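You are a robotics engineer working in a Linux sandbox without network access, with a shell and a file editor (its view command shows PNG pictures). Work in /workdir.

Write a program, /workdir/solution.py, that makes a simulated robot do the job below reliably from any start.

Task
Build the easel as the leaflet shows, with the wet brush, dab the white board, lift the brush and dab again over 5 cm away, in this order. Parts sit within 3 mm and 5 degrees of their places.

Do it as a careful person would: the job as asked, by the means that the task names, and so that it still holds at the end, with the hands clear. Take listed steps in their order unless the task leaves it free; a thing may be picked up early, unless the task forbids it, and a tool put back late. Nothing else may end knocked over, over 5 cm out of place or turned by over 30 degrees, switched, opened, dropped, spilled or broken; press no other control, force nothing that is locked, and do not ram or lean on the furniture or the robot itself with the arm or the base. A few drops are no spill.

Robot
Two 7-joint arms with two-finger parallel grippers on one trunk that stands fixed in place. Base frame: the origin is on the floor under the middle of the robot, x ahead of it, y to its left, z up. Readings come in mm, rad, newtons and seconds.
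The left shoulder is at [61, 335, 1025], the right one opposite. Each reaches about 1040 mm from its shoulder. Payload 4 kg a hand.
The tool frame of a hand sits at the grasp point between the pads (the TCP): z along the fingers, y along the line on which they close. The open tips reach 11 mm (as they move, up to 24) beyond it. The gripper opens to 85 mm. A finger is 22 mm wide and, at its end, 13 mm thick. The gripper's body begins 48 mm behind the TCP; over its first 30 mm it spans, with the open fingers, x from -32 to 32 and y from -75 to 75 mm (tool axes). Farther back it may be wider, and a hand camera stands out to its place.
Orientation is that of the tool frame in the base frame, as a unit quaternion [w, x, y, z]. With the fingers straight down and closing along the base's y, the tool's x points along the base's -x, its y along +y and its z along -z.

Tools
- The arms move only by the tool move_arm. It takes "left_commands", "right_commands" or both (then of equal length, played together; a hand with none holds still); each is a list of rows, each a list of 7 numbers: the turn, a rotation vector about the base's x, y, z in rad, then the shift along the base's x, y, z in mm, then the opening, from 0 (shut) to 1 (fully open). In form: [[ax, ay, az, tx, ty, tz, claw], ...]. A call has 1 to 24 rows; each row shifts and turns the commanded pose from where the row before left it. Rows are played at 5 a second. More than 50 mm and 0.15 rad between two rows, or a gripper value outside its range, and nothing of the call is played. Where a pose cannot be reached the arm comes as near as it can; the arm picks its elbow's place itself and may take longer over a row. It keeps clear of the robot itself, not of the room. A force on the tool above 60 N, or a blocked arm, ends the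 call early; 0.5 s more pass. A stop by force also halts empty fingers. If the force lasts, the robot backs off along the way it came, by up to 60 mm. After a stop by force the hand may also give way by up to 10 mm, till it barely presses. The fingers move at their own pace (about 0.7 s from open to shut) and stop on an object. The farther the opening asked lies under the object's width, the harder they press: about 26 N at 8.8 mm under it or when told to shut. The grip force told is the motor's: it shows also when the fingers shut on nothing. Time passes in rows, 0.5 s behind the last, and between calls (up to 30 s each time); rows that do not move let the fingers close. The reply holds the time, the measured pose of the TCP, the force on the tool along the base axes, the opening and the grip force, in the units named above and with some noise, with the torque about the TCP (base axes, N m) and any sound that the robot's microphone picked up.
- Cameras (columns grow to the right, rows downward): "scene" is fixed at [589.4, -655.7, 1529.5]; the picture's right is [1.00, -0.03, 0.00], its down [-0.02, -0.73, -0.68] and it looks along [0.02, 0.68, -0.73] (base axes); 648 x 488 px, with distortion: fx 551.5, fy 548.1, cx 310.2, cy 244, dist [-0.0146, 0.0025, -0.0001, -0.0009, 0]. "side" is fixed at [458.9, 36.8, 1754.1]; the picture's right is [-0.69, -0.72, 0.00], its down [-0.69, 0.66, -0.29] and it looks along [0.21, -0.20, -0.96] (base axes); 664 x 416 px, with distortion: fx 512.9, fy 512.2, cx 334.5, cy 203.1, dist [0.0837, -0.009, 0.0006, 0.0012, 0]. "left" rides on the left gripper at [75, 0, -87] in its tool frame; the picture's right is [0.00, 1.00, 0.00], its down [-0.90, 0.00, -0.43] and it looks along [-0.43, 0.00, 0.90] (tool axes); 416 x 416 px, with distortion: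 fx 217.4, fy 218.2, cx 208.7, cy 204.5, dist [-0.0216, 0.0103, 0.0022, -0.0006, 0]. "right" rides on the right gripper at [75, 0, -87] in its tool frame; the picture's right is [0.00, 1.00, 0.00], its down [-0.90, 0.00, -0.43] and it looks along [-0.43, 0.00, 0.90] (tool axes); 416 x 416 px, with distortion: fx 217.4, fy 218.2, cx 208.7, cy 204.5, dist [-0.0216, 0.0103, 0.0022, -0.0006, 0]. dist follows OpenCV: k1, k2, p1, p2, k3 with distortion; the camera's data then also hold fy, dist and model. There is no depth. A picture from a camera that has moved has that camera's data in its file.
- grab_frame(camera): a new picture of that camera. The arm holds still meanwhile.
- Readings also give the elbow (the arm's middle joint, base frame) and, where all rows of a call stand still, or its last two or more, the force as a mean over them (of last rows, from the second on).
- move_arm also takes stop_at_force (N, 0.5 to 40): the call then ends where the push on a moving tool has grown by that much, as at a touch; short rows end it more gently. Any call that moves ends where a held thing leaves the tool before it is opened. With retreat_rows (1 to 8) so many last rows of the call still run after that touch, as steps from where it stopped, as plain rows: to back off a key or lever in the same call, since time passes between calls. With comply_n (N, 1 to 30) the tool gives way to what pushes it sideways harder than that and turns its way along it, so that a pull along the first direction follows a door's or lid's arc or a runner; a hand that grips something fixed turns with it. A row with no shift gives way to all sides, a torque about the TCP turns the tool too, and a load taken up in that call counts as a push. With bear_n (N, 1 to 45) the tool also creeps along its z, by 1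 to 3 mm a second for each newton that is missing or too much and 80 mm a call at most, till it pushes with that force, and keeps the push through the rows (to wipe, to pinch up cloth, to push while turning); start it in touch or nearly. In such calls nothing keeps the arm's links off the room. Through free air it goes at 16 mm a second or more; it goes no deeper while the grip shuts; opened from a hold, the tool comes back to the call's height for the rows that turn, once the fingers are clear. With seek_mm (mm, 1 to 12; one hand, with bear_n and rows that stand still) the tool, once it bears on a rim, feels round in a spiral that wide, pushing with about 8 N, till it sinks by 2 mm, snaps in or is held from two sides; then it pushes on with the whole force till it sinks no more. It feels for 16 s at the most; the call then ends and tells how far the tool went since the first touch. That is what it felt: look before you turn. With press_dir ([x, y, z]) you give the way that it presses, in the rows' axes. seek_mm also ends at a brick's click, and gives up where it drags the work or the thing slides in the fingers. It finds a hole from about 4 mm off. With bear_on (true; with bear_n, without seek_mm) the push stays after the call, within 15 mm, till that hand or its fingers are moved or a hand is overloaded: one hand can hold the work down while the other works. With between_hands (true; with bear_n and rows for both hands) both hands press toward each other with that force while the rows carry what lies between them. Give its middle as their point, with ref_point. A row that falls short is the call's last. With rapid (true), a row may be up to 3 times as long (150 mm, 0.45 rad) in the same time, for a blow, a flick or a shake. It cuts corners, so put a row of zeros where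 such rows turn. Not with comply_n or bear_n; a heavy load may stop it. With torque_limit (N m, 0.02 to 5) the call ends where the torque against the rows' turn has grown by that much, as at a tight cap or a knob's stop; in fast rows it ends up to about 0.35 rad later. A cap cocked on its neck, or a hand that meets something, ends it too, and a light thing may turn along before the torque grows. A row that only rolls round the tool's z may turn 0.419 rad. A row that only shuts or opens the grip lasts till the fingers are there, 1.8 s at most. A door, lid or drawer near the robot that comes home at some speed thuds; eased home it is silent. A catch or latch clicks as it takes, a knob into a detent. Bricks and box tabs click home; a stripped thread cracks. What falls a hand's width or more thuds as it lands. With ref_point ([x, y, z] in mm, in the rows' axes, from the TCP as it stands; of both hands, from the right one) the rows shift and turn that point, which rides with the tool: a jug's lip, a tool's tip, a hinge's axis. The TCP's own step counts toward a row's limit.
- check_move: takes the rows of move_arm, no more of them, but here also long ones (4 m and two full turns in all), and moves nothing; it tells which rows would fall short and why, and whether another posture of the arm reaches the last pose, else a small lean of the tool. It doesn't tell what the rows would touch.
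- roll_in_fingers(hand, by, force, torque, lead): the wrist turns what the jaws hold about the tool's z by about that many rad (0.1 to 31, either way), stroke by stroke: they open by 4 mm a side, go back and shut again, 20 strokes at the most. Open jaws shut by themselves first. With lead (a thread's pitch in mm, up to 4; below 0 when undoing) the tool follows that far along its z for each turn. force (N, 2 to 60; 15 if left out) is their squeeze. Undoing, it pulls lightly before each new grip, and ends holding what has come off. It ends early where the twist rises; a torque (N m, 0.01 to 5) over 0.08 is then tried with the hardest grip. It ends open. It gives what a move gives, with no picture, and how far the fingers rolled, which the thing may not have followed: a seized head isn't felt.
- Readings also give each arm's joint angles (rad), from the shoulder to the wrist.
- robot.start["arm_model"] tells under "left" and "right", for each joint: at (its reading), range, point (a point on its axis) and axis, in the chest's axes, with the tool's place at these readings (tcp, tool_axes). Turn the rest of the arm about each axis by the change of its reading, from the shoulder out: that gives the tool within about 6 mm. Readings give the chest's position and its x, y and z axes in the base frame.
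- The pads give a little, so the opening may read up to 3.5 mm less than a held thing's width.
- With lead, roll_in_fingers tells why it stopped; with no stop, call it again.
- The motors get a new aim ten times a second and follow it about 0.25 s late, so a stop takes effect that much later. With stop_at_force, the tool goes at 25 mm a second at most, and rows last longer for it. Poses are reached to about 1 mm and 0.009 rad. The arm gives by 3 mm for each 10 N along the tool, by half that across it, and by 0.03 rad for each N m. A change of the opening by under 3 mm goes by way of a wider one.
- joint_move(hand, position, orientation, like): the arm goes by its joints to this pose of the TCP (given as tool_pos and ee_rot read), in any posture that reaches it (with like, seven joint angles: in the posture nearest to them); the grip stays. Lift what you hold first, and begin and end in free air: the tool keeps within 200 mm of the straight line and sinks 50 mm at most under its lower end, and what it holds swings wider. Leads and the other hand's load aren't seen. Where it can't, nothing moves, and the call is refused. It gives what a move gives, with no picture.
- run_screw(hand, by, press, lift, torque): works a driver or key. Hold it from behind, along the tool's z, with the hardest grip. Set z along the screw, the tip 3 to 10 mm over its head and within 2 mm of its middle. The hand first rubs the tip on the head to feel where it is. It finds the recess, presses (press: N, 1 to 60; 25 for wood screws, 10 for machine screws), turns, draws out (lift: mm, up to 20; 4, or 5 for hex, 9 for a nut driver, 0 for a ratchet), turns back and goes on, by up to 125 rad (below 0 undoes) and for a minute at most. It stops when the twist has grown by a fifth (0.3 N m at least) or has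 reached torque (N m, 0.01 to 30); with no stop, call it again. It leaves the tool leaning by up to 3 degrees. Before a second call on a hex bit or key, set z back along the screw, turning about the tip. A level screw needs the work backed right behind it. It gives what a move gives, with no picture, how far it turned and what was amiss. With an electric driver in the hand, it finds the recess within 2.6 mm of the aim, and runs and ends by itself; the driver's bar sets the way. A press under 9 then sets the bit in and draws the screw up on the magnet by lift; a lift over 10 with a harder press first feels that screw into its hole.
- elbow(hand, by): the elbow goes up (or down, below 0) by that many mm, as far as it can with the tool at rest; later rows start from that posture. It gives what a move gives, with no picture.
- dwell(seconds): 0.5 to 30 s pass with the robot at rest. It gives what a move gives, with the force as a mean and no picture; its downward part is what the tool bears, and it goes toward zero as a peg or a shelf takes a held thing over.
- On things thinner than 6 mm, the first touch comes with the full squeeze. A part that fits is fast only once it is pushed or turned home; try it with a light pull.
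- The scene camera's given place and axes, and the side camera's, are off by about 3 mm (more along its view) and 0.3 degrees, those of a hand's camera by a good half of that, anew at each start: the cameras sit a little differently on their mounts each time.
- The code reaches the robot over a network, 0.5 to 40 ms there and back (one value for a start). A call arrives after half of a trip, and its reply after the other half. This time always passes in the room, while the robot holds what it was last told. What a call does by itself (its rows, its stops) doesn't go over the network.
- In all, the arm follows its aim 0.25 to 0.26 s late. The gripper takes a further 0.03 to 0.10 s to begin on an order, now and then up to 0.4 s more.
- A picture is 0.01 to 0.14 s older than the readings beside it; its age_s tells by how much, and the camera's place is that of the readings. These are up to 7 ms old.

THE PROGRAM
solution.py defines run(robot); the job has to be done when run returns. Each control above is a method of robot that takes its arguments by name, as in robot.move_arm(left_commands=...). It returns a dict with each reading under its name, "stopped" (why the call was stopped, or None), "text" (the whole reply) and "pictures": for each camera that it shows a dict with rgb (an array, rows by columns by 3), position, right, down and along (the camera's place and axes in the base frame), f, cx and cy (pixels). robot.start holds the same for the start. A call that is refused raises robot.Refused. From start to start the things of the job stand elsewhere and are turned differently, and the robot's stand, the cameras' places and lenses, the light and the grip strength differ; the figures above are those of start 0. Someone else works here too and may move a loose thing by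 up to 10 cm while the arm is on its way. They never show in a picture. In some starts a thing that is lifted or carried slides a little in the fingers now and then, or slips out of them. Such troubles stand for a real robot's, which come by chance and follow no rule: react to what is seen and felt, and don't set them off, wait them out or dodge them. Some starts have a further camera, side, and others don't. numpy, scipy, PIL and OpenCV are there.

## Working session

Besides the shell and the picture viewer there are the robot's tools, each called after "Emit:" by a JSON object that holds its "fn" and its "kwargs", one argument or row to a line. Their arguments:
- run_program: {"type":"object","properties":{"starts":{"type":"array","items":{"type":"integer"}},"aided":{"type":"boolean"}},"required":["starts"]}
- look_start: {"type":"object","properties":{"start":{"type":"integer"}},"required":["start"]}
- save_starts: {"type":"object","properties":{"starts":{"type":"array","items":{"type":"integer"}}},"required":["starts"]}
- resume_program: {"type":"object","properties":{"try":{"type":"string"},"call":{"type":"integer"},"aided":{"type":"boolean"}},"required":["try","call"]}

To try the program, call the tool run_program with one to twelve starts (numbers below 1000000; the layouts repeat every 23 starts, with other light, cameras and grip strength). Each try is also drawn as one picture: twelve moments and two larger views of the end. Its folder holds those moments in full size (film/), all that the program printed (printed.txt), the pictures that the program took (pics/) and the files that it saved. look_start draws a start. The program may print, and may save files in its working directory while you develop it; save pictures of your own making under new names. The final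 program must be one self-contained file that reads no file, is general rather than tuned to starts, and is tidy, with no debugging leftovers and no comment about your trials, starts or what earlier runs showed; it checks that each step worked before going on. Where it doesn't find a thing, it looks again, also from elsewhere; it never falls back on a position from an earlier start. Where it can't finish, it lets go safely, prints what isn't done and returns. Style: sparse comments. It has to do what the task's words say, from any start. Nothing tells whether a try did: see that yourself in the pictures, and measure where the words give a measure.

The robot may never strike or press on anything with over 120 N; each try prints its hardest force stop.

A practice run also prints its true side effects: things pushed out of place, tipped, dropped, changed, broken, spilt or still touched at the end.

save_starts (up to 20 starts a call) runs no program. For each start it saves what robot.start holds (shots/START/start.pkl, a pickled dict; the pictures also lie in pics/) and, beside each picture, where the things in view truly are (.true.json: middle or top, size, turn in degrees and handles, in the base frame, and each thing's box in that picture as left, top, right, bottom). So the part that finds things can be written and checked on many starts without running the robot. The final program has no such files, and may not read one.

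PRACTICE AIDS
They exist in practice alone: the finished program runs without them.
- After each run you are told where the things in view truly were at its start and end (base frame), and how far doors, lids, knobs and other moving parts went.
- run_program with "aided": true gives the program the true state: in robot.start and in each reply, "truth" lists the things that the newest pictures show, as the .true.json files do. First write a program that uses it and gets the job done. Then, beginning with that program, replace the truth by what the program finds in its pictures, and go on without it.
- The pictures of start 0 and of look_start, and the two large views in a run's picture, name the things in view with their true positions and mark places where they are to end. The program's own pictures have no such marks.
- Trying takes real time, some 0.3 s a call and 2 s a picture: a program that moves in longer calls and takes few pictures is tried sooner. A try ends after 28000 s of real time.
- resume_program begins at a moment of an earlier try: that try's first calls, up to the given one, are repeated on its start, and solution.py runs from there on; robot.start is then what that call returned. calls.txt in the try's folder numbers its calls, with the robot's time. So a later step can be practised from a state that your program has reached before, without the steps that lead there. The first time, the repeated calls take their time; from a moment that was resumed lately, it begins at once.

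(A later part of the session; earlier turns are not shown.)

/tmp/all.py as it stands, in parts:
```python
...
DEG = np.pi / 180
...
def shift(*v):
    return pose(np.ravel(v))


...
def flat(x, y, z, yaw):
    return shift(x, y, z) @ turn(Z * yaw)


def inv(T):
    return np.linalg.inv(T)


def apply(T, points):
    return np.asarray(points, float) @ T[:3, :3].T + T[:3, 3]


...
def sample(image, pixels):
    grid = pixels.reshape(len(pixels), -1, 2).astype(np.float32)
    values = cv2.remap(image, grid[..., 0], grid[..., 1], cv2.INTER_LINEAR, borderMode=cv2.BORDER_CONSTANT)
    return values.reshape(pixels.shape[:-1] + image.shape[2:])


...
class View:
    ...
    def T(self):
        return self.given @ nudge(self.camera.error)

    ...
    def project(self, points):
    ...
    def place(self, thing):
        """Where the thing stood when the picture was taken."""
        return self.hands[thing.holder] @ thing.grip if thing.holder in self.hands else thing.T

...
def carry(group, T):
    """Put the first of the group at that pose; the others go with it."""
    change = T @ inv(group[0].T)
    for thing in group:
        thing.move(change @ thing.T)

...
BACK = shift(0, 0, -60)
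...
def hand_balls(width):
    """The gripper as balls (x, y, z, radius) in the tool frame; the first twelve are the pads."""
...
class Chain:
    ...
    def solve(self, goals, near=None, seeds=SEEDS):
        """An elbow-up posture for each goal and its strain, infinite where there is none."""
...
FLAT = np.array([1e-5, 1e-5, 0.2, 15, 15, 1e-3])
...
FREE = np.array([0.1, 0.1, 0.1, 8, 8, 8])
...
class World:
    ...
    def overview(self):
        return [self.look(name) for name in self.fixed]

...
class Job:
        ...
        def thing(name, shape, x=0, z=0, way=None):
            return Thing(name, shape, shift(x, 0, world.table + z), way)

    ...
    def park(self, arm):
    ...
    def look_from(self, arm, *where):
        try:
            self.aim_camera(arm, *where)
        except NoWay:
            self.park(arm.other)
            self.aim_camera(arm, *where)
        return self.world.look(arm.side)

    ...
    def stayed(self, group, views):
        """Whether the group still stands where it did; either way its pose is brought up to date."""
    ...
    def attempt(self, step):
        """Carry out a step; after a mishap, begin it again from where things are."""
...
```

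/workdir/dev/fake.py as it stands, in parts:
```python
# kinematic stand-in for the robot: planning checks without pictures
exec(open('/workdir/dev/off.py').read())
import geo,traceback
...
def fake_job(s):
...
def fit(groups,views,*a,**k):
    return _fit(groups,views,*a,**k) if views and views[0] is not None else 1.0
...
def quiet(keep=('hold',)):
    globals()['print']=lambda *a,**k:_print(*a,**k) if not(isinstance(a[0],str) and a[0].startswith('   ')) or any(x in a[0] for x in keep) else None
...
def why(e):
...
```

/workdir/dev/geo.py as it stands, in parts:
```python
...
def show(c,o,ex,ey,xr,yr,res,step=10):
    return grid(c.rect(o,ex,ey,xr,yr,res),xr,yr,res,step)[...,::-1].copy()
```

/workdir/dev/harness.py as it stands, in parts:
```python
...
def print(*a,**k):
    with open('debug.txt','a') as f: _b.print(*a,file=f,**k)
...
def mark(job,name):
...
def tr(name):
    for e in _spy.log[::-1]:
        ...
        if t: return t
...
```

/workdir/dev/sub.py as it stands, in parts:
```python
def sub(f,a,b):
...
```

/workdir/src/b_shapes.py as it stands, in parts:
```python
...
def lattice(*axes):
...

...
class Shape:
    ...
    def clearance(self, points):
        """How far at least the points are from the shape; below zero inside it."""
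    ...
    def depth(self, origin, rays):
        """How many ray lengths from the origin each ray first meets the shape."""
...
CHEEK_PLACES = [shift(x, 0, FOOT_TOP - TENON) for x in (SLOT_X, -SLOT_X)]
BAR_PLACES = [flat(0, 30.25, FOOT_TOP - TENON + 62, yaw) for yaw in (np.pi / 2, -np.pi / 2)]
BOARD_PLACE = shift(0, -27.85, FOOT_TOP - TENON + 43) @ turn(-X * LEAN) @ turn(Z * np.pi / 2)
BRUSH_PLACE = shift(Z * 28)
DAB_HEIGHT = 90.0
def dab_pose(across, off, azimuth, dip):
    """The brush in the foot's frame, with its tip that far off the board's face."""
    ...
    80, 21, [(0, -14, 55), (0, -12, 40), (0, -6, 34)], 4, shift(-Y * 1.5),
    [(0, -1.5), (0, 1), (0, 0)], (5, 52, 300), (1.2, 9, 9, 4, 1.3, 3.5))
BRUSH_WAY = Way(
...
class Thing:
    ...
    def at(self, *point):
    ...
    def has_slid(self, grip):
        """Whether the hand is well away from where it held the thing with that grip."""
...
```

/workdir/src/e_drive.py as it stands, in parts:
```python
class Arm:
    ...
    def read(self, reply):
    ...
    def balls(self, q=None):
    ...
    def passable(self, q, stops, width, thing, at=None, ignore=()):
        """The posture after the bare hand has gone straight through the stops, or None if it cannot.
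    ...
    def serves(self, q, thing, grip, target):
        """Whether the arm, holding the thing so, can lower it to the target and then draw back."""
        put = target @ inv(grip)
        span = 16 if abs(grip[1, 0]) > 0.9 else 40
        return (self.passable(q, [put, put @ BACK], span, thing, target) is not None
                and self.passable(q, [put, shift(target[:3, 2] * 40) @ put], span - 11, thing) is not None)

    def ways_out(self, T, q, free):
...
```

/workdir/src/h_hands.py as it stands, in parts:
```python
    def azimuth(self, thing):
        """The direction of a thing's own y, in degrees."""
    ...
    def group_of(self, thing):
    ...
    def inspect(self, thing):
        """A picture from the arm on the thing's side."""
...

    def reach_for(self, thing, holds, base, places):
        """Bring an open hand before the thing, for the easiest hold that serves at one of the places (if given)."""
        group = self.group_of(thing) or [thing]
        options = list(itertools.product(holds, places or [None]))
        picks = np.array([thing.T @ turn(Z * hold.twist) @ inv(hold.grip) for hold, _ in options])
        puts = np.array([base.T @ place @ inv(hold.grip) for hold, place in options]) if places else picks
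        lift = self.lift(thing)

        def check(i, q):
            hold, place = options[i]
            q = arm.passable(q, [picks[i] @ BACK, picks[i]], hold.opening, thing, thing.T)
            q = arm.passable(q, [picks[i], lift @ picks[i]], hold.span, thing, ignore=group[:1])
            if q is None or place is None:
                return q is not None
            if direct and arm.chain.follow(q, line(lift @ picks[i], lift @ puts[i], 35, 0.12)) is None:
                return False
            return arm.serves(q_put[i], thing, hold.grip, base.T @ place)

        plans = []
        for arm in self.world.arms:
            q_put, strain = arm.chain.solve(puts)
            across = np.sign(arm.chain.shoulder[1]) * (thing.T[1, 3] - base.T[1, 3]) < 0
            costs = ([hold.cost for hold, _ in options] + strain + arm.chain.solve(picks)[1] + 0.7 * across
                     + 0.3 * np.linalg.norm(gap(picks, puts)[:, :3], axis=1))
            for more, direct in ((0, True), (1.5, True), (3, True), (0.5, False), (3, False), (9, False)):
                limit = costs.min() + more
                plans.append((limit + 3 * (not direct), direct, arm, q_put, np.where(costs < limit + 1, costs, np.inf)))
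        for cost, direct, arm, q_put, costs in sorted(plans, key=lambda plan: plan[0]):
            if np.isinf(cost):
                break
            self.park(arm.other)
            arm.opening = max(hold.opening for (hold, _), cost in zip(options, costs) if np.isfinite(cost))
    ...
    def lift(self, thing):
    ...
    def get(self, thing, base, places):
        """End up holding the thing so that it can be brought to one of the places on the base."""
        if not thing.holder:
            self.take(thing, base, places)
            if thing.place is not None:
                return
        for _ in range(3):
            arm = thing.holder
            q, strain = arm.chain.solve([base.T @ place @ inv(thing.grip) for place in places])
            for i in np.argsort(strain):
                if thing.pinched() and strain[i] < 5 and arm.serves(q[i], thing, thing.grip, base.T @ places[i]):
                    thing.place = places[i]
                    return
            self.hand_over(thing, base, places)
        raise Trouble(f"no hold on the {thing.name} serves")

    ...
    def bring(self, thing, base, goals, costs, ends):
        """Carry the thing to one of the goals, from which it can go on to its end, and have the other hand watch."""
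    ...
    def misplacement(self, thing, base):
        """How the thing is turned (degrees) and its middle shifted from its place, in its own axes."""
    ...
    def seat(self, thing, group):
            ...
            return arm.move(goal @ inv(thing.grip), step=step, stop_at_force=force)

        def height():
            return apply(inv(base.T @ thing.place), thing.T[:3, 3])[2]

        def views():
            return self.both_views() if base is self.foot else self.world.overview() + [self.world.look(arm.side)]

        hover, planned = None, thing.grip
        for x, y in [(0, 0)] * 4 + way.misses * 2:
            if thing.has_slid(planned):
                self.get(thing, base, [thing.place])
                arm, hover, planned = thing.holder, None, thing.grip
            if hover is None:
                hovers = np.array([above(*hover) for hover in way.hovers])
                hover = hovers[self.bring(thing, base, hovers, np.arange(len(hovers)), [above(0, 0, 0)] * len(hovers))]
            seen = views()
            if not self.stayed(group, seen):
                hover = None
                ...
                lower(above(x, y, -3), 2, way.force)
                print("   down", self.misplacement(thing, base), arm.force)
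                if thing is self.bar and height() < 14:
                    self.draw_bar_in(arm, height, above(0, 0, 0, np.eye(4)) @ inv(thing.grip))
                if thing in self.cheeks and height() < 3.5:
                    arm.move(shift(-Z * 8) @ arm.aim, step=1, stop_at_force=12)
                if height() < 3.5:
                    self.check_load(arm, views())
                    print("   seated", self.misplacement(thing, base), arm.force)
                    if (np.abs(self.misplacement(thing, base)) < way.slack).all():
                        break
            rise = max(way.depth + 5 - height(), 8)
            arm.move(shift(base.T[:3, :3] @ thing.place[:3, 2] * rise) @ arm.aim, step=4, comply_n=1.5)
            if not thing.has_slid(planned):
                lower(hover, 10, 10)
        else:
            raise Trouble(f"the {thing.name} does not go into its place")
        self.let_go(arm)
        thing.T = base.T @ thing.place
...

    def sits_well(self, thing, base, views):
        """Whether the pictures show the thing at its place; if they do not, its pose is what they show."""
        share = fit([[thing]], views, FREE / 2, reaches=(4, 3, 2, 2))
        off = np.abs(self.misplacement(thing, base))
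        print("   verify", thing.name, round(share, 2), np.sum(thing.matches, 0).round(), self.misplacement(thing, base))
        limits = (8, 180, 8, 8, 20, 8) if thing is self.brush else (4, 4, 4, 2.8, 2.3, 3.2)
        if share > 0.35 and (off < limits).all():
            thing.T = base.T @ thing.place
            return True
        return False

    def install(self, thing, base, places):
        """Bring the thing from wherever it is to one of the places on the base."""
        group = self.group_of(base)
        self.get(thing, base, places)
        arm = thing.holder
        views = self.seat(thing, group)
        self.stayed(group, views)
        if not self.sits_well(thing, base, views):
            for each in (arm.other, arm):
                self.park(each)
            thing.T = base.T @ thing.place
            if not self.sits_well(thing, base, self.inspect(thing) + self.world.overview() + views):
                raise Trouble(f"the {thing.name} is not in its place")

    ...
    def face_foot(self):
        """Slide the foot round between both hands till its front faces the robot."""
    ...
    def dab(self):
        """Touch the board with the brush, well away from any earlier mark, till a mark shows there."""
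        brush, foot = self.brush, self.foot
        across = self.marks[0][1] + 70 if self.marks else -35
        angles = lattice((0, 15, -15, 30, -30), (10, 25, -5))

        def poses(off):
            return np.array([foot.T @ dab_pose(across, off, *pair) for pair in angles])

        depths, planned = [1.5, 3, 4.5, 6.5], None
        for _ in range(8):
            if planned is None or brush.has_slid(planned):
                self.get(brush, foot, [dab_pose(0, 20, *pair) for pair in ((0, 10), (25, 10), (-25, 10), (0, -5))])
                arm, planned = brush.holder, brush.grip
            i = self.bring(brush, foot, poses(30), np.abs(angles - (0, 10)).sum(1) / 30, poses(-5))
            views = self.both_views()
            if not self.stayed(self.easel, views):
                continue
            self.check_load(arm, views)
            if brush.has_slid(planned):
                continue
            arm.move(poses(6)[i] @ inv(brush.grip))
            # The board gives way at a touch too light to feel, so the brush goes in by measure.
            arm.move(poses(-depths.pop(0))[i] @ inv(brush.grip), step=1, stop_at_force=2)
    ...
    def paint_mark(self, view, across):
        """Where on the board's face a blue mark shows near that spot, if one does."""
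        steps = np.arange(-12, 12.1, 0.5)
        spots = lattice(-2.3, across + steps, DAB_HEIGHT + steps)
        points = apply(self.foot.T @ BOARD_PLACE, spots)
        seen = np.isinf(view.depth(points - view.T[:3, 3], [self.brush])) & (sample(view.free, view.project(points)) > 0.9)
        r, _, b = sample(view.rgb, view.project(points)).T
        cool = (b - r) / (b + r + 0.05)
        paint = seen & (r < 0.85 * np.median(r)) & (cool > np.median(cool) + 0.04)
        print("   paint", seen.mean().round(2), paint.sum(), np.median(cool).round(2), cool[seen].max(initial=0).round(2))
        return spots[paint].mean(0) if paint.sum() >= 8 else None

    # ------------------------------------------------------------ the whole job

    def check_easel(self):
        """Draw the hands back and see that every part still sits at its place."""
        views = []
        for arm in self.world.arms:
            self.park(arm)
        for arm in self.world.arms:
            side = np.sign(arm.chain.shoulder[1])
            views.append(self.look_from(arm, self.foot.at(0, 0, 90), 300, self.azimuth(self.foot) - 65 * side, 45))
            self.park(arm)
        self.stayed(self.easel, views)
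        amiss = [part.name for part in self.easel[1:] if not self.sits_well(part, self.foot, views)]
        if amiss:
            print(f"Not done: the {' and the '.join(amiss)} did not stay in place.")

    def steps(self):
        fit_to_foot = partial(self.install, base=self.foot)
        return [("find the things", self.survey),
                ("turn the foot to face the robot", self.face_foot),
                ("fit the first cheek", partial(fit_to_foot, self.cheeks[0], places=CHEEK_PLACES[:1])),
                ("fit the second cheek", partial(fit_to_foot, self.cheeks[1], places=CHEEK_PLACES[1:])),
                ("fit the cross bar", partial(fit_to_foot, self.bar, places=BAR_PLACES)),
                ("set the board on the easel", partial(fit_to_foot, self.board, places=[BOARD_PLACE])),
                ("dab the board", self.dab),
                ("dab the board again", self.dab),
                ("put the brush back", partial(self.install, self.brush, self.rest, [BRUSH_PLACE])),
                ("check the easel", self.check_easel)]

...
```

```bash
cd /workdir; cat > /tmp/e1.py <<'E'
import sys;sys.path.insert(0,'/workdir/dev')
from sub import sub
H='/workdir/src/h_hands.py';B='/workdir/src/b_shapes.py';E='/workdir/src/e_drive.py'
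# board: judged at its lower edge
sub(B,"(5, 52, 300), (1.2, 9, 9, 4, 1.3, 3.5))","(5, 52, 300), (1.2, 9, 9, 4, 3, 3.5))")
sub(H,"""        hover, planned = None, thing.grip
        for x, y in [(0, 0)] * 4 + way.misses * 2:
""","""        def centred(within):
            \"\"\"Nothing guides the board sideways: once let go, it stays where its lower edge is.\"\"\"
            return thing is not self.board or abs(apply(inv(base.T), thing.T[:3, 3])[0]) < within

        hover, planned = None, thing.grip
        for tries, (x, y) in enumerate([(0, 0)] * 4 + way.misses * 2):
""")
sub(H,"""                    print("   seated", self.misplacement(thing, base), arm.force)
                    if (np.abs(self.misplacement(thing, base)) < way.slack).all():
""","""                    print("   seated", self.misplacement(thing, base), arm.force, apply(inv(base.T), thing.T[:3, 3]))
                    if (np.abs(self.misplacement(thing, base)) < way.slack).all() and centred(0.7 + 0.12 * tries):
""")
sub(H,'''    def sits_well(self, thing, base, views):
        """Whether the pictures show the thing at its place; if they do not, its pose is what they show."""
        share = fit([[thing]], views, FREE / 2, reaches=(4, 3, 2, 2))
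''','''    def sits_well(self, thing, base, views, sideways=2.5):
        """Whether the pictures show the thing at its place; if they do not, its pose is what they show."""
        if base is self.foot:
            before = base.T
            fit([[base]], views, FLAT / 4, reaches=(3, 2, 2))
            base.T, alone = before, base.T
            carry(self.easel, alone)
        share = fit([[thing]], views, FREE / 2, reaches=(4, 3, 2, 2))
''')
sub(H,"(4, 4, 4, 2.8, 2.3, 3.2)","(4, 4, 4, 2.8, sideways, 3.2)")
sub(H,"""        if not self.sits_well(thing, base, views):
            for each in (arm.other, arm):
                self.park(each)
            thing.T = base.T @ thing.place
            if not self.sits_well(thing, base, self.inspect(thing) + self.world.overview() + views):
""","""        sideways = 1.8 if thing is self.board else 2.5
        if not self.sits_well(thing, base, views, sideways):
            for each in (arm.other, arm):
                self.park(each)
            thing.T = base.T @ thing.place
            if not self.sits_well(thing, base, self.inspect(thing) + self.world.overview() + views, sideways):
""")
# crowding
sub(H,'''    def reach_for(self, thing, holds, base, places):
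''','''    def crowding(self, thing, poses):
        """With the brush, the hand is to keep well off the finished easel: a cost for each of its poses."""
        hand, room = hand_balls(30), np.full(len(poses), np.inf)
        if thing is self.brush:
            for part, step in itertools.product(self.easel[1:], (np.eye(4), BACK)):
                local = inv(part.T) @ poses @ step
                centres = hand[:, :3] @ np.swapaxes(local[:, :3, :3], 1, 2) + local[:, None, :3, 3]
                room = np.minimum(room, (part.shape.clearance(centres) - hand[:, 3]).min(1))
        return np.maximum(0, 1 - room / 30) ** 2 * 6

    def reach_for(self, thing, holds, base, places):
''')
sub(H,"""        lift = self.lift(thing)

        def check(i, q):""","""        lift = self.lift(thing)
        unwelcome = [hold.cost for hold, _ in options] + self.crowding(thing, picks) + self.crowding(thing, puts)

        def check(i, q):""")
sub(H,"""            costs = ([hold.cost for hold, _ in options] + strain + arm.chain.solve(picks)[1] + 0.7 * across
""","""            costs = (unwelcome + strain + arm.chain.solve(picks)[1] + 0.7 * across
""")
sub(H,"""            q, strain = arm.chain.solve([base.T @ place @ inv(thing.grip) for place in places])
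            for i in np.argsort(strain):
""","""            puts = base.T @ np.array(places) @ inv(thing.grip)
            q, strain = arm.chain.solve(puts)
            for i in np.argsort(strain + self.crowding(thing, puts)):
""")
sub(E,"""        put = target @ inv(grip)
        span = 16 if abs(grip[1, 0]) > 0.9 else 40
        return (self.passable(q, [put, put @ BACK], span, thing, target) is not None
                and self.passable(q, [put, shift(target[:3, 2] * 40) @ put], span - 11, thing) is not None)
""","""        put, span = target @ inv(grip), np.ptp(thing.shape.corners[:, 0])
        return (self.passable(q, [put, put @ BACK], span + 11, thing, target) is not None
                and self.passable(q, [put, shift(target[:3, 2] * 40) @ put], span, thing) is not None)
""")
sub(B,"BRUSH_PLACE = shift(Z * 28)","BRUSH_PLACES = [shift(0, y, 28) for y in (0, 10, -10)]")
sub(H,"self.rest, [BRUSH_PLACE])","self.rest, BRUSH_PLACES)")
# dab
sub(H,"angles = lattice((0, 15, -15, 30, -30), (10, 25, -5))","angles = lattice((0, 15, -15, 30, -30), (10, 25, -5, -20))")
sub(H,"""        depths, planned = [1.5, 3, 4.5, 6.5], None
        for _ in range(8):
            if planned is None or brush.has_slid(planned):
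                self.get(brush, foot, [dab_pose(0, 20, *pair) for pair in ((0, 10), (25, 10), (-25, 10), (0, -5))])
                arm, planned = brush.holder, brush.grip
            i = self.bring(brush, foot, poses(30), np.abs(angles - (0, 10)).sum(1) / 30, poses(-5))
""","""        depths, planned = [0.8, 2, 3.5, 5, 6.5], None
        for _ in range(10):
            if planned is None or brush.has_slid(planned):
                self.get(brush, foot, [dab_pose(0, -5, *pair) for pair in ((0, 10), (25, 10), (-25, 10), (0, -5), (0, -20))])
                arm, planned = brush.holder, brush.grip
            costs = np.abs(angles - (0, 10)).sum(1) / 30 + self.crowding(brush, poses(-5) @ inv(brush.grip))
            i = self.bring(brush, foot, poses(30), costs, poses(-5))
""")
s=open(H).read();a=s.index('        steps = np.arange(-12, 12.1, 0.5)');b=s.index('    # ------------------------------------------------------------ the whole job')
s=s[:a]+'''        steps = np.arange(-15, 16)
        spots = lattice(-2.3, across + steps, DAB_HEIGHT + steps)
        points = apply(self.foot.T @ BOARD_PLACE, spots)
        pixels = view.project(points).reshape(len(steps), len(steps), 2)
        behind_brush = np.isfinite(view.depth(points - view.T[:3, 3], [self.brush])).reshape(pixels.shape[:2])
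        hidden = cv2.dilate(np.uint8(behind_brush | (sample(view.free, pixels) < 0.9)), np.ones((11, 11)))
        patch = sample(view.rgb, pixels)
        red, _, blue = cv2.split(1 - cv2.GaussianBlur(patch, (0, 0), 1.5) / (cv2.GaussianBlur(patch, (0, 0), 7) + 0.01))
        paint = np.minimum(red, 3 * (red - blue)) * (1 - hidden)
        print("   paint", hidden.mean().round(2), paint.max().round(3))
        return spots[paint.argmax()] if paint.max() > 0.07 else None

'''+s[b:]
a=s.index('    def check_easel(self):');b=s.index('    def steps(self):')
s=s[:a]+'''    def parts_amiss(self):
        """Draw the hands back and see which parts do not sit at their places."""
        views = []
        for arm in self.world.arms:
            self.park(arm)
        for arm in self.world.arms:
            side = np.sign(arm.chain.shoulder[1])
            views.append(self.look_from(arm, self.foot.at(0, 0, 90), 300, self.azimuth(self.foot) - 65 * side, 45))
            self.park(arm)
        self.stayed(self.easel, views)
        return [part for part in self.easel[1:] if not self.sits_well(part, self.foot, views)]

    def check_easel(self):
        """See that all is still in place; a board that has crept is set right."""
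        amiss = self.parts_amiss() if self.board in self.easel else [self.board]
        if amiss == [self.board]:
            self.install(self.board, self.foot, [BOARD_PLACE])
            amiss = self.parts_amiss()
        if amiss:
            print(f"Not done: the {' and the '.join(part.name for part in amiss)} did not stay in place.")

'''+s[b:]
open(H,'w').write(s)
E
python /tmp/e1.py; grep -n "BRUSH_PLACE" src/*.py dev/*.py | grep -v final_v1 | cut -c1-150
cat > dev/planb.py <<'E'
exec(open('/workdir/dev/fake.py').read());quiet(())
for s in map(int,sys.argv[1:]):
    job=fake_job(s);w=job.world;t0=time.time();out=[];rb=w.robot;low=[99]
    try:
        for a in w.arms: job.park(a)
        job.face_foot()
        for t,p in zip((*job.cheeks,job.bar,job.board),(*CHEEK_PLACES,BAR_PLACES[0],BOARD_PLACE)):
            job.group_of(t).remove(t);t.T=job.foot.T@p;t.place=p;job.easel.append(t)
        mv=rb.move_arm
        def move_arm(**k):
            for key in('left','right'):
                for row in k.get(key+'_commands',[]):
                    r=mv(**{key+'_commands':[row]});c,rad=rb.ch[key].balls(rb.q[key],hand_balls(rb.w[key]))
                    low[0]=min(low[0],min((p.shape.clearance(apply(inv(p.T),c))-rad).min() for p in job.easel[1:]))
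            return r
        rb.move_arm=move_arm
        for n,(_,f) in list(zip('survey foot c0 c1 bar board d0 d1 back check'.split(),job.steps()))[6:]:
            low[0]=99;f();out.append(f'{n} {low[0]:.0f}')
            if n=='d0': g=job.brush.grip;out.append(f'({job.brush.holder.side[0]} dip {np.degrees(np.arctan2(-inv(g)[2,2],inv(g)[1,2])):.0f} y {inv(g)[1,3]:.0f} x {g[1,0]:.0f})')
            if n=='back': out.append(str(job.brush.place[1,3]))
    except Trouble as e: out.append(f'FAIL {e} '+'>'.join(f.name for f in traceback.extract_tb(e.__traceback__)[2:]));why(e)
    print(s,*out,f'{time.time()-t0:.0f}s',flush=True)
E
time bash dev/all.sh dev/planb.py
```

```text
src/b_shapes.py:134:BRUSH_PLACE = shift(Z * 28)
src/h_hands.py:566:                ("put the brush back", partial(self.install, self.brush, self.rest, [BRUSH_PLACE])),
0 d0 17 (r dip 75 y -8 x -1) d1 70 back 17 0.0 check 35 16s
1 d0 9 (r dip 75 y -8 x -1) d1 70 back 9 0.0 check 38 24s
2 d0 16 (r dip 90 y -8 x -1) d1 42 back 17 0.0 check 36 24s
3 d0 20 (r dip 90 y -8 x -1) d1 42 back 20 0.0 check 52 20s
4 d0 18 (r dip 75 y -8 x -1) d1 70 back 18 0.0 check 54 19s
5 d0 12 (r dip 90 y -8 x -1) d1 42 back 12 0.0 check 40 20s
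6 d0 16 (r dip 75 y -8 x -1) d1 65 back 17 0.0 check 59 16s
7 d0 18 (r dip 90 y -8 x -1) d1 42 back 19 0.0 check 61 19s
8 d0 7 (r dip 108 y -8 x -1) d1 7 back 16 0.0 check 81 20s
9 d0 19 (r dip 75 y -8 x -1) d1 70 back 20 0.0 check 38 27s
10 d0 7 (r dip 108 y -8 x -1) d1 7 back 11 0.0 check 56 22s
11 d0 19 (r dip 75 y -8 x -1) d1 70 back 17 0.0 check 66 17s
12 d0 11 (r dip 75 y -8 x -1) d1 70 back 11 0.0 check 36 30s
13 d0 7 (r dip 108 y -8 x -1) d1 7 back 21 0.0 check 70 21s
14 d0 11 (r dip 108 y -8 x -1) d1 32 back 11 0.0 check 55 24s
15 d0 7 (r dip 108 y -8 x -1) d1 7 back 21 0.0 check 74 27s
16 d0 8 (r dip 90 y -8 x -1) d1 42 back 8 0.0 check 39 16s
17 d0 24 (r dip 90 y -8 x -1) d1 42 back 24 0.0 check 53 29s
18 d0 23 (r dip 75 y -8 x -1) d1 70 back 23 0.0 check 45 18s
19 d0 22 (r dip 75 y -8 x -1) d1 70 back 23 0.0 check 47 21s
20 d0 -19 (r dip 108 y 18 x -1) d1 8 back 7 0.0 check 47 29s
21 d0 19 (r dip 75 y -8 x -1) d1 65 back 20 0.0 check 41 16s
22 d0 16 (r dip 90 y -8 x -1) d1 42 back 18 0.0 check 48 18sTraceback (most recent call last):
  File "/tmp/e1.py", line 5, in <module>
    sub(B,"(5, 52, 300), (1.2, 9, 9, 4, 1.3, 3.5))","(5, 52, 300), (1.2, 9, 9, 4, 3, 3.5))")
    ~~~^^^^^^^^^^^^^^^^^^^^^^^^^^^^^^^^^^^^^^^^^^^^^^^^^^^^^^^^^^^^^^^^^^^^^^^^^^^^^^^^^^^^^
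  File "/workdir/dev/sub.py", line 2, in sub
    f='/workdir/src/'+f.replace('src/','');s=open(f).read(); assert s.count(a)==1,(f,a,s.count(a)); open(f,'w').write(s.replace(a,b))
                                             ~~~~^^^
FileNotFoundError: [Errno 2] No such file or directory: '/workdir/src//workdir/b_shapes.py'

real	4m49.051s
user	9m9.508s
sys	0m11.119s
```

```bash
cd /workdir; sed -i "s#^H=.*#H='src/h_hands.py';B='src/b_shapes.py';E='src/e_drive.py'#" /tmp/e1.py; python /tmp/e1.py && grep -n "BRUSH_PLACE" src/*.py | cut -c1-150 && time bash dev/all.sh dev/planb.py
```

```text
src/b_shapes.py:134:BRUSH_PLACES = [shift(0, y, 28) for y in (0, 10, -10)]
src/h_hands.py:598:                ("put the brush back", partial(self.install, self.brush, self.rest, BRUSH_PLACES)),
0 d0 24 (r dip 90 y -8 x -1) d1 43 back 17 10.0 check 69 31s
1 d0 21 (r dip 90 y -8 x -1) d1 43 back 37 -10.0 check 65 25s
2 d0 22 (r dip 108 y -8 x -1) d1 33 back 29 10.0 check 90 27s
3 d0 20 (r dip 90 y -8 x -1) d1 43 back 27 10.0 check 61 20s
4 d0 19 (r dip 75 y -8 x -1) d1 71 back 20 10.0 check 63 22s
5 d0 23 (r dip 108 y -8 x -1) d1 33 back 29 -10.0 check 78 28s
6 d0 17 (r dip 75 y -8 x -1) d1 71 back 20 0.0 check 59 21s
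7 d0 17 (r dip 90 y -8 x -1) d1 43 back 19 0.0 check 61 21s
8 d0 19 (r dip 108 y -8 x -1) d1 33 back 23 10.0 check 90 21s
9 d0 23 (r dip 90 y -8 x -1) d1 43 back 19 -10.0 check 67 36s
10 d0 26 (r dip 108 y 18 x -1) d1 30 back 17 0.0 check 80 30s
11 d0 19 (r dip 75 y -8 x -1) d1 71 back 24 10.0 check 69 20s
12 d0 24 (r dip 90 y -8 x -1) d1 43 back 20 -10.0 check 64 36s
13 d0 29 (r dip 108 y -8 x -1) d1 33 back 19 10.0 check 79 22s
14 d0 9 (r dip 108 y 18 x -1) d1 30 back 21 0.0 check 75 31s
15 d0 22 (r dip 108 y -8 x -1) d1 33 back 17 10.0 check 82 27s
16 d0 20 (r dip 108 y -8 x -1) d1 33 back 21 -10.0 check 81 20s
17 d0 24 (r dip 90 y -8 x -1) d1 43 back 26 10.0 check 62 33s
18 d0 22 (r dip 90 y -8 x -1) d1 43 back 26 10.0 check 84 21s
19 d0 16 (r dip 75 y -8 x -1) d1 71 back 20 10.0 check 50 20s
20 d0 7 (r dip 90 y 18 x 1) d1 28 back 12 0.0 check 43 30s
21 d0 22 (r dip 90 y -8 x -1) d1 41 back 18 10.0 check 86 22s
22 d0 23 (r dip 108 y -8 x -1) d1 33 back 18 10.0 check 98 28s
real	5m47.633s
user	10m50.111s
sys	0m10.678s
```

```bash
cd /workdir; cat dev/mk.sh; cat /tmp/lat.py | head -40; cat > dev/full2.py <<'E'
NAMES='survey foot c0 c1 bar board d0 d1 back check'.split()
def truth(job,n):
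    job.world.overview();f=tr('easel foot');b=tr('white board')
    if f and b: print('TRUE',n,apply(inv(flat(*f[0][0][:2],740,f[0][1]*DEG)),b[0][0]).round(1))
def go(job):
    for n,(_,f) in zip(NAMES,job.steps()):
        job.attempt(f);mark(job,n)
        if n in('board','d0','d1','check'): truth(job,n)
    job.attempt(partial(job.install,job.board,job.foot,[BOARD_PLACE]));mark(job,'again');job.attempt(job.check_easel);truth(job,'again')
E
dev/mk.sh dev/full2.py
```

```text
#!/bin/bash
# mk.sh script [state call]
cd /workdir; (cat src/*.py dev/harness.py $1; echo "STATE,CALL='$2',${3:-0}") > solution.py; python -m pyflakes solution.py 2>/dev/null | grep -v "imported but unused\|redefinition"; python -m py_compile solution.py
exec(open('/workdir/dev/off.py').read())
import re
for d in sorted(glob.glob('/workdir/runs/04[012]*')):
    log=pickle.load(open(d+'/log.pkl','rb'));txt=open(d+'/debug.txt').read()
    m=re.search(r'== board call (\d+)',txt)
    if not m: continue
    nb=int(m.group(1));sec=txt[txt.index('== bar'):m.start()]
    seated=re.findall(r'seated \[([^\]]*)\]',sec);ver=re.findall(r'verify board \S+ \[[^\]]*\] \[([^\]]*)\]',txt)
    def truth(lo,hi):
        L=None
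        for c,k,r in log[lo:hi]:
            tr={t['name']:t for t in r.get('truth',[])}
            if 'easel foot' in tr and 'white board' in tr: L=tr
        if not L: return np.nan
        f=L['easel foot'];return apply(inv(flat(*f['centre'][:2],740,f['yaw']*DEG)),L['white board']['centre'])[0]
    s=np.array(seated[-1].split(),float);v=[np.array(x.split(),float) for x in ver]
    print(d[-7:],len(seated),'seated rot %5.2f lat %5.2f bottom %5.2f'%(s[0],s[4],s[4]+s[0]*DEG*101),'| verify rot %5.2f lat %5.2f'%(v[0][0],v[0][4]),'true %5.1f'%-truth(nb-2,nb+3),'| end rot %5.2f lat %5.2f true %5.1f'%(v[-1][0],v[-1][4],-truth(nb,9999)))
print([t for t in log[-3][2].get('truth',[])][:1]);print(BOARD_PLACE.round(2))
```

Emit:
{"fn": "run_program", "kwargs": {
  "starts": [112,113,114,115,116,117,118,119],
  "aided": true
}}

```text
start 112: the program ran to its end; ended at 1101 s after 543 calls; force stops 0; side effects: none; picture: runs/044_start112/film.png
truly, at the start (base frame, mm): easel foot middle [676.0, 30.0, 752.0], turned 88.0 degrees; easel cheek middle [615.0, 247.0, 827.0], turned -89.0 degrees; easel cheek middle [616.0, 205.0, 827.0], turned -89.0 degrees; cross bar middle [615.0, 163.0, 764.0], turned 1.0 degrees; white board middle [839.0, -179.0, 848.0], turned -89.0 degrees; wet brush middle [570.0, -124.0, 768.0], turned -87.0 degrees; brush rest middle [570.0, -124.0, 755.0], turned -87.0 degrees; mixing slab middle [695.0, -195.0, 746.0], turned -90.0 degrees; grey joint bracket middle [575.0, -400.0, 756.0], turned -90.0 degrees; blue servo middle [685.0, -415.0, 760.0], turned -90.0 degrees; easel parts holder middle [615.0, 205.0, 749.0], turned -89.0 degrees; grey joint bracket middle [575.0, -485.0, 756.0], turned -90.0 degrees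; white board holder middle [839.0, -179.0, 765.0], turned -89.0 degrees; long link middle [794.0, -415.0, 790.0], turned -90.0 degrees; mini canvas middle [600.0, 435.0, 748.0], turned -85.0 degrees; blue servo middle [685.0, -505.0, 760.0], turned -90.0 degrees
truly, at the end (base frame, mm): easel foot middle [573.0, 10.0, 752.0], turned -96.0 degrees; easel cheek middle [579.0, 55.0, 828.0], turned -97.0 degrees; easel cheek middle [569.0, -34.0, 828.0], turned -96.0 degrees; cross bar middle [603.0, 7.0, 824.0], turned 84.0 degrees; white board middle [572.0, 11.0, 888.0], turned -96.0 degrees; wet brush middle [569.0, -126.0, 768.0], turned -85.0 degrees; grey joint bracket middle [575.0, -485.0, 756.0], turned -90.0 degrees; grey joint bracket middle [575.0, -400.0, 756.0], turned -90.0 degrees; arm turntable middle [590.0, -595.0, 753.0], turned -90.0 degrees; blue servo middle [685.0, -505.0, 760.0], turned -90.0 degrees; mini canvas middle [600.0, 435.0, 748.0], turned -85.0 degrees; blue servo middle [685.0, -415.0, 760.0], turned -90.0 degrees; blue servo middle [705.0, -595.0, 760.0], turned -90.0 degrees; paint set middle [710.0, 425.0, 749.0], turned -94.0 degrees; short link middle [794.0, -480.0, 781.0], turned -90.0 degrees; long link middle [794.0, -415.0, 790.0], turned -90.0 degrees

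start 113: the program ran to its end; ended at 788 s after 379 calls; force stops 0; side effects: none; picture: runs/044_start113/film.png
truly, at the start (base frame, mm): easel foot middle [609.0, 14.0, 752.0], turned -161.0 degrees; easel cheek middle [683.0, 276.0, 827.0], turned -125.0 degrees; easel cheek middle [659.0, 241.0, 827.0], turned -125.0 degrees; cross bar middle [634.0, 207.0, 764.0], turned -35.0 degrees; white board middle [804.0, -129.0, 848.0], turned -75.0 degrees; wet brush middle [575.0, -234.0, 768.0], turned -90.0 degrees; brush rest middle [575.0, -234.0, 755.0], turned -90.0 degrees; grey joint bracket middle [575.0, -400.0, 756.0], turned -90.0 degrees; mixing slab middle [695.0, -195.0, 746.0], turned -90.0 degrees; blue servo middle [685.0, -415.0, 760.0], turned -90.0 degrees; grey joint bracket middle [575.0, -485.0, 756.0], turned -90.0 degrees; white board holder middle [804.0, -129.0, 765.0], turned -75.0 degrees; long link middle [794.0, -415.0, 790.0], turned -90.0 degrees; blue servo middle [685.0, -505.0, 760.0], turned -90.0 degrees
truly, at the end (base frame, mm): easel foot middle [605.0, 42.0, 752.0], turned -98.0 degrees; easel cheek middle [612.0, 86.0, 828.0], turned -98.0 degrees; easel cheek middle [600.0, -3.0, 828.0], turned -98.0 degrees; cross bar middle [635.0, 38.0, 824.0], turned -98.0 degrees; white board middle [603.0, 41.0, 888.0], turned -98.0 degrees; wet brush middle [576.0, -225.0, 768.0], turned -90.0 degrees; grey joint bracket middle [575.0, -485.0, 756.0], turned -90.0 degrees; grey joint bracket middle [575.0, -400.0, 756.0], turned -90.0 degrees; arm turntable middle [590.0, -595.0, 753.0], turned -90.0 degrees; blue servo middle [685.0, -505.0, 760.0], turned -90.0 degrees; blue servo middle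 [685.0, -415.0, 760.0], turned -90.0 degrees; blue servo middle [705.0, -595.0, 760.0], turned -90.0 degrees; mini canvas middle [600.0, 435.0, 748.0], turned -85.0 degrees; brush rest middle [575.0, -234.0, 755.0], turned -90.0 degrees; short link middle [794.0, -480.0, 781.0], turned -90.0 degrees; long link middle [794.0, -415.0, 790.0], turned -90.0 degrees

start 114: the program ran to its end; ended at 756 s after 400 calls; force stops 0; side effects: none; picture: runs/044_start114/film.png
truly, at the start (base frame, mm): easel foot middle [687.0, -56.0, 752.0], turned 174.0 degrees; easel cheek middle [633.0, 211.0, 827.0], turned -62.0 degrees; easel cheek middle [653.0, 174.0, 827.0], turned -62.0 degrees; cross bar middle [672.0, 137.0, 764.0], turned 28.0 degrees; white board middle [871.0, -252.0, 848.0], turned -118.0 degrees; wet brush middle [580.0, -202.0, 768.0], turned -92.0 degrees; easel parts holder middle [652.0, 174.0, 749.0], turned -62.0 degrees; brush rest middle [580.0, -202.0, 755.0], turned -92.0 degrees; mini canvas middle [650.0, 385.0, 748.0], turned -85.0 degrees; paint set middle [760.0, 375.0, 749.0], turned -94.0 degrees
truly, at the end (base frame, mm): easel foot middle [622.0, 4.0, 752.0], turned -87.0 degrees; easel cheek middle [620.0, 49.0, 828.0], turned -87.0 degrees; easel cheek middle [625.0, -41.0, 828.0], turned -87.0 degrees; cross bar middle [652.0, 6.0, 824.0], turned 93.0 degrees; white board middle [620.0, 4.0, 888.0], turned -87.0 degrees; wet brush middle [580.0, -211.0, 768.0], turned -92.0 degrees; grey joint bracket middle [625.0, -535.0, 756.0], turned -90.0 degrees; grey joint bracket middle [625.0, -450.0, 756.0], turned -90.0 degrees; mini canvas middle [650.0, 385.0, 748.0], turned -85.0 degrees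; arm turntable middle [640.0, -645.0, 753.0], turned -90.0 degrees; blue servo middle [735.0, -465.0, 760.0], turned -90.0 degrees; blue servo middle [735.0, -555.0, 760.0], turned -90.0 degrees

start 115: the program ran to its end; ended at 731 s after 363 calls; force stops 0; side effects: none; picture: runs/044_start115/film.png
truly, at the start (base frame, mm): easel foot middle [686.0, -40.0, 752.0], turned -175.0 degrees; easel cheek middle [698.0, 171.0, 827.0], turned -60.0 degrees; easel cheek middle [719.0, 134.0, 827.0], turned -60.0 degrees; cross bar middle [739.0, 97.0, 764.0], turned 30.0 degrees; white board middle [841.0, -190.0, 848.0], turned -93.0 degrees; wet brush middle [548.0, -233.0, 768.0], turned -71.0 degrees; brush rest middle [548.0, -233.0, 755.0], turned -71.0 degrees; mixing slab middle [695.0, -245.0, 746.0], turned -90.0 degrees; grey joint bracket middle [575.0, -450.0, 756.0], turned -90.0 degrees; blue servo middle [685.0, -465.0, 760.0], turned -90.0 degrees; grey joint bracket middle [575.0, -535.0, 756.0], turned -90.0 degrees; white board holder middle [841.0, -190.0, 765.0], turned -93.0 degrees; long link middle [794.0, -465.0, 790.0], turned -90.0 degrees; mini canvas middle [600.0, 385.0, 748.0], turned -85.0 degrees
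truly, at the end (base frame, mm): easel foot middle [579.0, -9.0, 752.0], turned -95.0 degrees; easel cheek middle [584.0, 36.0, 828.0], turned -95.0 degrees; easel cheek middle [576.0, -54.0, 828.0], turned -95.0 degrees; cross bar middle [609.0, -12.0, 824.0], turned 85.0 degrees; white board middle [577.0, -10.0, 888.0], turned -95.0 degrees; wet brush middle [552.0, -242.0, 768.0], turned -71.0 degrees; mini canvas middle [600.0, 385.0, 748.0], turned -85.0 degrees; grey joint bracket middle [575.0, -535.0, 756.0], turned -90.0 degrees; arm turntable middle [590.0, -645.0, 753.0], turned -90.0 degrees; grey joint bracket middle [575.0, -450.0, 756.0], turned -90.0 degrees; paint set middle [710.0, 375.0, 749.0], turned -94.0 degrees; blue servo middle [685.0, -555.0, 760.0], turned -90.0 degrees

start 116: the program ran to its end; ended at 730 s after 343 calls; force stops 0; side effects: none; picture: runs/044_start116/film.png
truly, at the start (base frame, mm): easel foot middle [656.0, 67.0, 752.0], turned -176.0 degrees; easel cheek middle [603.0, 329.0, 827.0], turned -75.0 degrees; easel cheek middle [613.0, 288.0, 827.0], turned -75.0 degrees; cross bar middle [623.0, 247.0, 764.0], turned 15.0 degrees; white board middle [839.0, -41.0, 848.0], turned -95.0 degrees; wet brush middle [577.0, -167.0, 768.0], turned -106.0 degrees; easel parts holder middle [612.0, 288.0, 749.0], turned -75.0 degrees; brush rest middle [577.0, -167.0, 755.0], turned -106.0 degrees; mini canvas middle [600.0, 485.0, 748.0], turned -85.0 degrees; paint set middle [710.0, 475.0, 749.0], turned -94.0 degrees; grey joint bracket middle [575.0, -350.0, 756.0], turned -90.0 degrees; mixing slab middle [695.0, -145.0, 746.0], turned -90.0 degrees
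truly, at the end (base frame, mm): easel foot middle [618.0, 76.0, 752.0], turned -106.0 degrees; easel cheek middle [632.0, 119.0, 828.0], turned -107.0 degrees; easel cheek middle [606.0, 32.0, 828.0], turned -106.0 degrees; cross bar middle [647.0, 67.0, 824.0], turned 73.0 degrees; white board middle [617.0, 77.0, 888.0], turned -107.0 degrees; wet brush middle [581.0, -157.0, 768.0], turned -106.0 degrees; mini canvas middle [600.0, 485.0, 748.0], turned -85.0 degrees; arm turntable middle [590.0, -545.0, 753.0], turned -90.0 degrees; paint set middle [710.0, 475.0, 749.0], turned -94.0 degrees; grey joint bracket middle [575.0, -435.0, 756.0], turned -90.0 degrees; easel parts holder middle [612.0, 289.0, 749.0], turned -76.0 degrees; test stand middle [640.0, -766.0, 841.0], turned -90.0 degrees; grey joint bracket middle [575.0, -350.0, 756.0], turned -90.0 degrees

start 117: the program ran to its end; ended at 891 s after 411 calls; force stops 0; side effects: none; picture: runs/044_start117/film.png
truly, at the start (base frame, mm): easel foot middle [637.0, 0.0, 752.0], turned 13.0 degrees; easel cheek middle [630.0, 218.0, 827.0], turned -101.0 degrees; easel cheek middle [622.0, 177.0, 827.0], turned -101.0 degrees; cross bar middle [613.0, 136.0, 764.0], turned -11.0 degrees; white board middle [809.0, -154.0, 848.0], turned -94.0 degrees; wet brush middle [593.0, -233.0, 768.0], turned -93.0 degrees; easel parts holder middle [621.0, 177.0, 749.0], turned -101.0 degrees; mini canvas middle [600.0, 435.0, 748.0], turned -85.0 degrees; brush rest middle [593.0, -233.0, 755.0], turned -93.0 degrees; paint set middle [710.0, 425.0, 749.0], turned -94.0 degrees; grey joint bracket middle [575.0, -400.0, 756.0], turned -90.0 degrees; mixing slab middle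 [695.0, -195.0, 746.0], turned -90.0 degrees
truly, at the end (base frame, mm): easel foot middle [561.0, -21.0, 752.0], turned -89.0 degrees; easel cheek middle [562.0, 24.0, 828.0], turned -89.0 degrees; easel cheek middle [563.0, -65.0, 828.0], turned -89.0 degrees; cross bar middle [591.0, -20.0, 824.0], turned -89.0 degrees; white board middle [560.0, -21.0, 888.0], turned -89.0 degrees; wet brush middle [592.0, -244.0, 768.0], turned -94.0 degrees; grey joint bracket middle [575.0, -485.0, 756.0], turned -90.0 degrees; grey joint bracket middle [575.0, -400.0, 756.0], turned -90.0 degrees; arm turntable middle [590.0, -595.0, 753.0], turned -90.0 degrees; blue servo middle [685.0, -505.0, 760.0], turned -90.0 degrees; blue servo middle [685.0, -415.0, 760.0], turned -90.0 degrees; blue servo middle [705.0, -595.0, 760.0], turned -90.0 degrees; mini canvas middle [600.0, 435.0, 748.0], turned -85.0 degrees; brush rest middle [593.0, -233.0, 755.0], turned -93.0 degrees; short link middle [794.0, -480.0, 781.0], turned -90.0 degrees; long link middle [794.0, -415.0, 790.0], turned -90.0 degrees

start 118: the program ran to its end; ended at 836 s after 403 calls; force stops 0; side effects: none; picture: runs/044_start118/film.png
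truly, at the start (base frame, mm): easel foot middle [592.0, 19.0, 752.0], turned -147.0 degrees; easel cheek middle [659.0, 243.0, 827.0], turned -86.0 degrees; easel cheek middle [662.0, 201.0, 827.0], turned -86.0 degrees; cross bar middle [664.0, 159.0, 764.0], turned 4.0 degrees; white board middle [824.0, -146.0, 848.0], turned -118.0 degrees; wet brush middle [551.0, -195.0, 768.0], turned -113.0 degrees; brush rest middle [551.0, -195.0, 755.0], turned -113.0 degrees; mini canvas middle [600.0, 435.0, 748.0], turned -85.0 degrees; easel parts holder middle [661.0, 201.0, 749.0], turned -86.0 degrees; paint set middle [710.0, 425.0, 749.0], turned -94.0 degrees; grey joint bracket middle [575.0, -400.0, 756.0], turned -90.0 degrees; mixing slab middle [695.0, -195.0, 746.0], turned -90.0 degrees
truly, at the end (base frame, mm): easel foot middle [588.0, 17.0, 752.0], turned -98.0 degrees; easel cheek middle [595.0, 61.0, 828.0], turned -98.0 degrees; easel cheek middle [583.0, -28.0, 828.0], turned -98.0 degrees; cross bar middle [618.0, 13.0, 824.0], turned 82.0 degrees; white board middle [587.0, 17.0, 888.0], turned -98.0 degrees; wet brush middle [546.0, -206.0, 768.0], turned -113.0 degrees; grey joint bracket middle [575.0, -485.0, 756.0], turned -90.0 degrees; grey joint bracket middle [575.0, -400.0, 756.0], turned -90.0 degrees; mini canvas middle [600.0, 435.0, 748.0], turned -85.0 degrees; arm turntable middle [590.0, -595.0, 753.0], turned -90.0 degrees; blue servo middle [685.0, -505.0, 760.0], turned -90.0 degrees; blue servo middle [685.0, -415.0, 760.0], turned -90.0 degrees; blue servo middle [705.0, -595.0, 760.0], turned -90.0 degrees; paint set middle [710.0, 425.0, 749.0], turned -94.0 degrees; short link middle [794.0, -480.0, 781.0], turned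 -90.0 degrees; long link middle [794.0, -415.0, 790.0], turned -90.0 degrees

start 119: the program ran to its end; ended at 746 s after 372 calls; force stops 0; side effects: none; picture: runs/044_start119/film.png
truly, at the start (base frame, mm): easel foot middle [631.0, 27.0, 752.0], turned -159.0 degrees; easel cheek middle [706.0, 268.0, 827.0], turned -90.0 degrees; easel cheek middle [706.0, 226.0, 827.0], turned -90.0 degrees; cross bar middle [705.0, 184.0, 764.0], turned 0.0 degrees; white board middle [843.0, -146.0, 848.0], turned -98.0 degrees; wet brush middle [558.0, -222.0, 768.0], turned -110.0 degrees; brush rest middle [558.0, -222.0, 755.0], turned -110.0 degrees; mixing slab middle [695.0, -195.0, 746.0], turned -90.0 degrees; grey joint bracket middle [575.0, -400.0, 756.0], turned -90.0 degrees; easel parts holder middle [705.0, 226.0, 749.0], turned -90.0 degrees; mini canvas middle [600.0, 435.0, 748.0], turned -85.0 degrees; blue servo middle [685.0, -415.0, 760.0], turned -90.0 degrees; grey joint bracket middle [575.0, -485.0, 756.0], turned -90.0 degrees; paint set middle [710.0, 425.0, 749.0], turned -94.0 degrees; white board holder middle [843.0, -146.0, 765.0], turned -98.0 degrees; long link middle [794.0, -415.0, 790.0], turned -90.0 degrees
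truly, at the end (base frame, mm): easel foot middle [601.0, 34.0, 752.0], turned -99.0 degrees; easel cheek middle [609.0, 78.0, 828.0], turned -99.0 degrees; easel cheek middle [595.0, -11.0, 828.0], turned -99.0 degrees; cross bar middle [631.0, 29.0, 824.0], turned 81.0 degrees; white board middle [599.0, 33.0, 888.0], turned -99.0 degrees; wet brush middle [556.0, -226.0, 768.0], turned -110.0 degrees; grey joint bracket middle [575.0, -485.0, 756.0], turned -90.0 degrees; grey joint bracket middle [575.0, -400.0, 756.0], turned -90.0 degrees; mini canvas middle [600.0, 435.0, 748.0], turned -85.0 degrees; arm turntable middle [590.0, -595.0, 753.0], turned -90.0 degrees; blue servo middle [685.0, -505.0, 760.0], turned -90.0 degrees; blue servo middle [685.0, -415.0, 760.0], turned -90.0 degrees; blue servo middle [705.0, -595.0, 760.0], turned -90.0 degrees; paint set middle [710.0, 425.0, 749.0], turned -94.0 degrees; brush rest middle [558.0, -222.0, 755.0], turned -110.0 degrees; short link middle [794.0, -480.0, 781.0], turned -90.0 degrees
```

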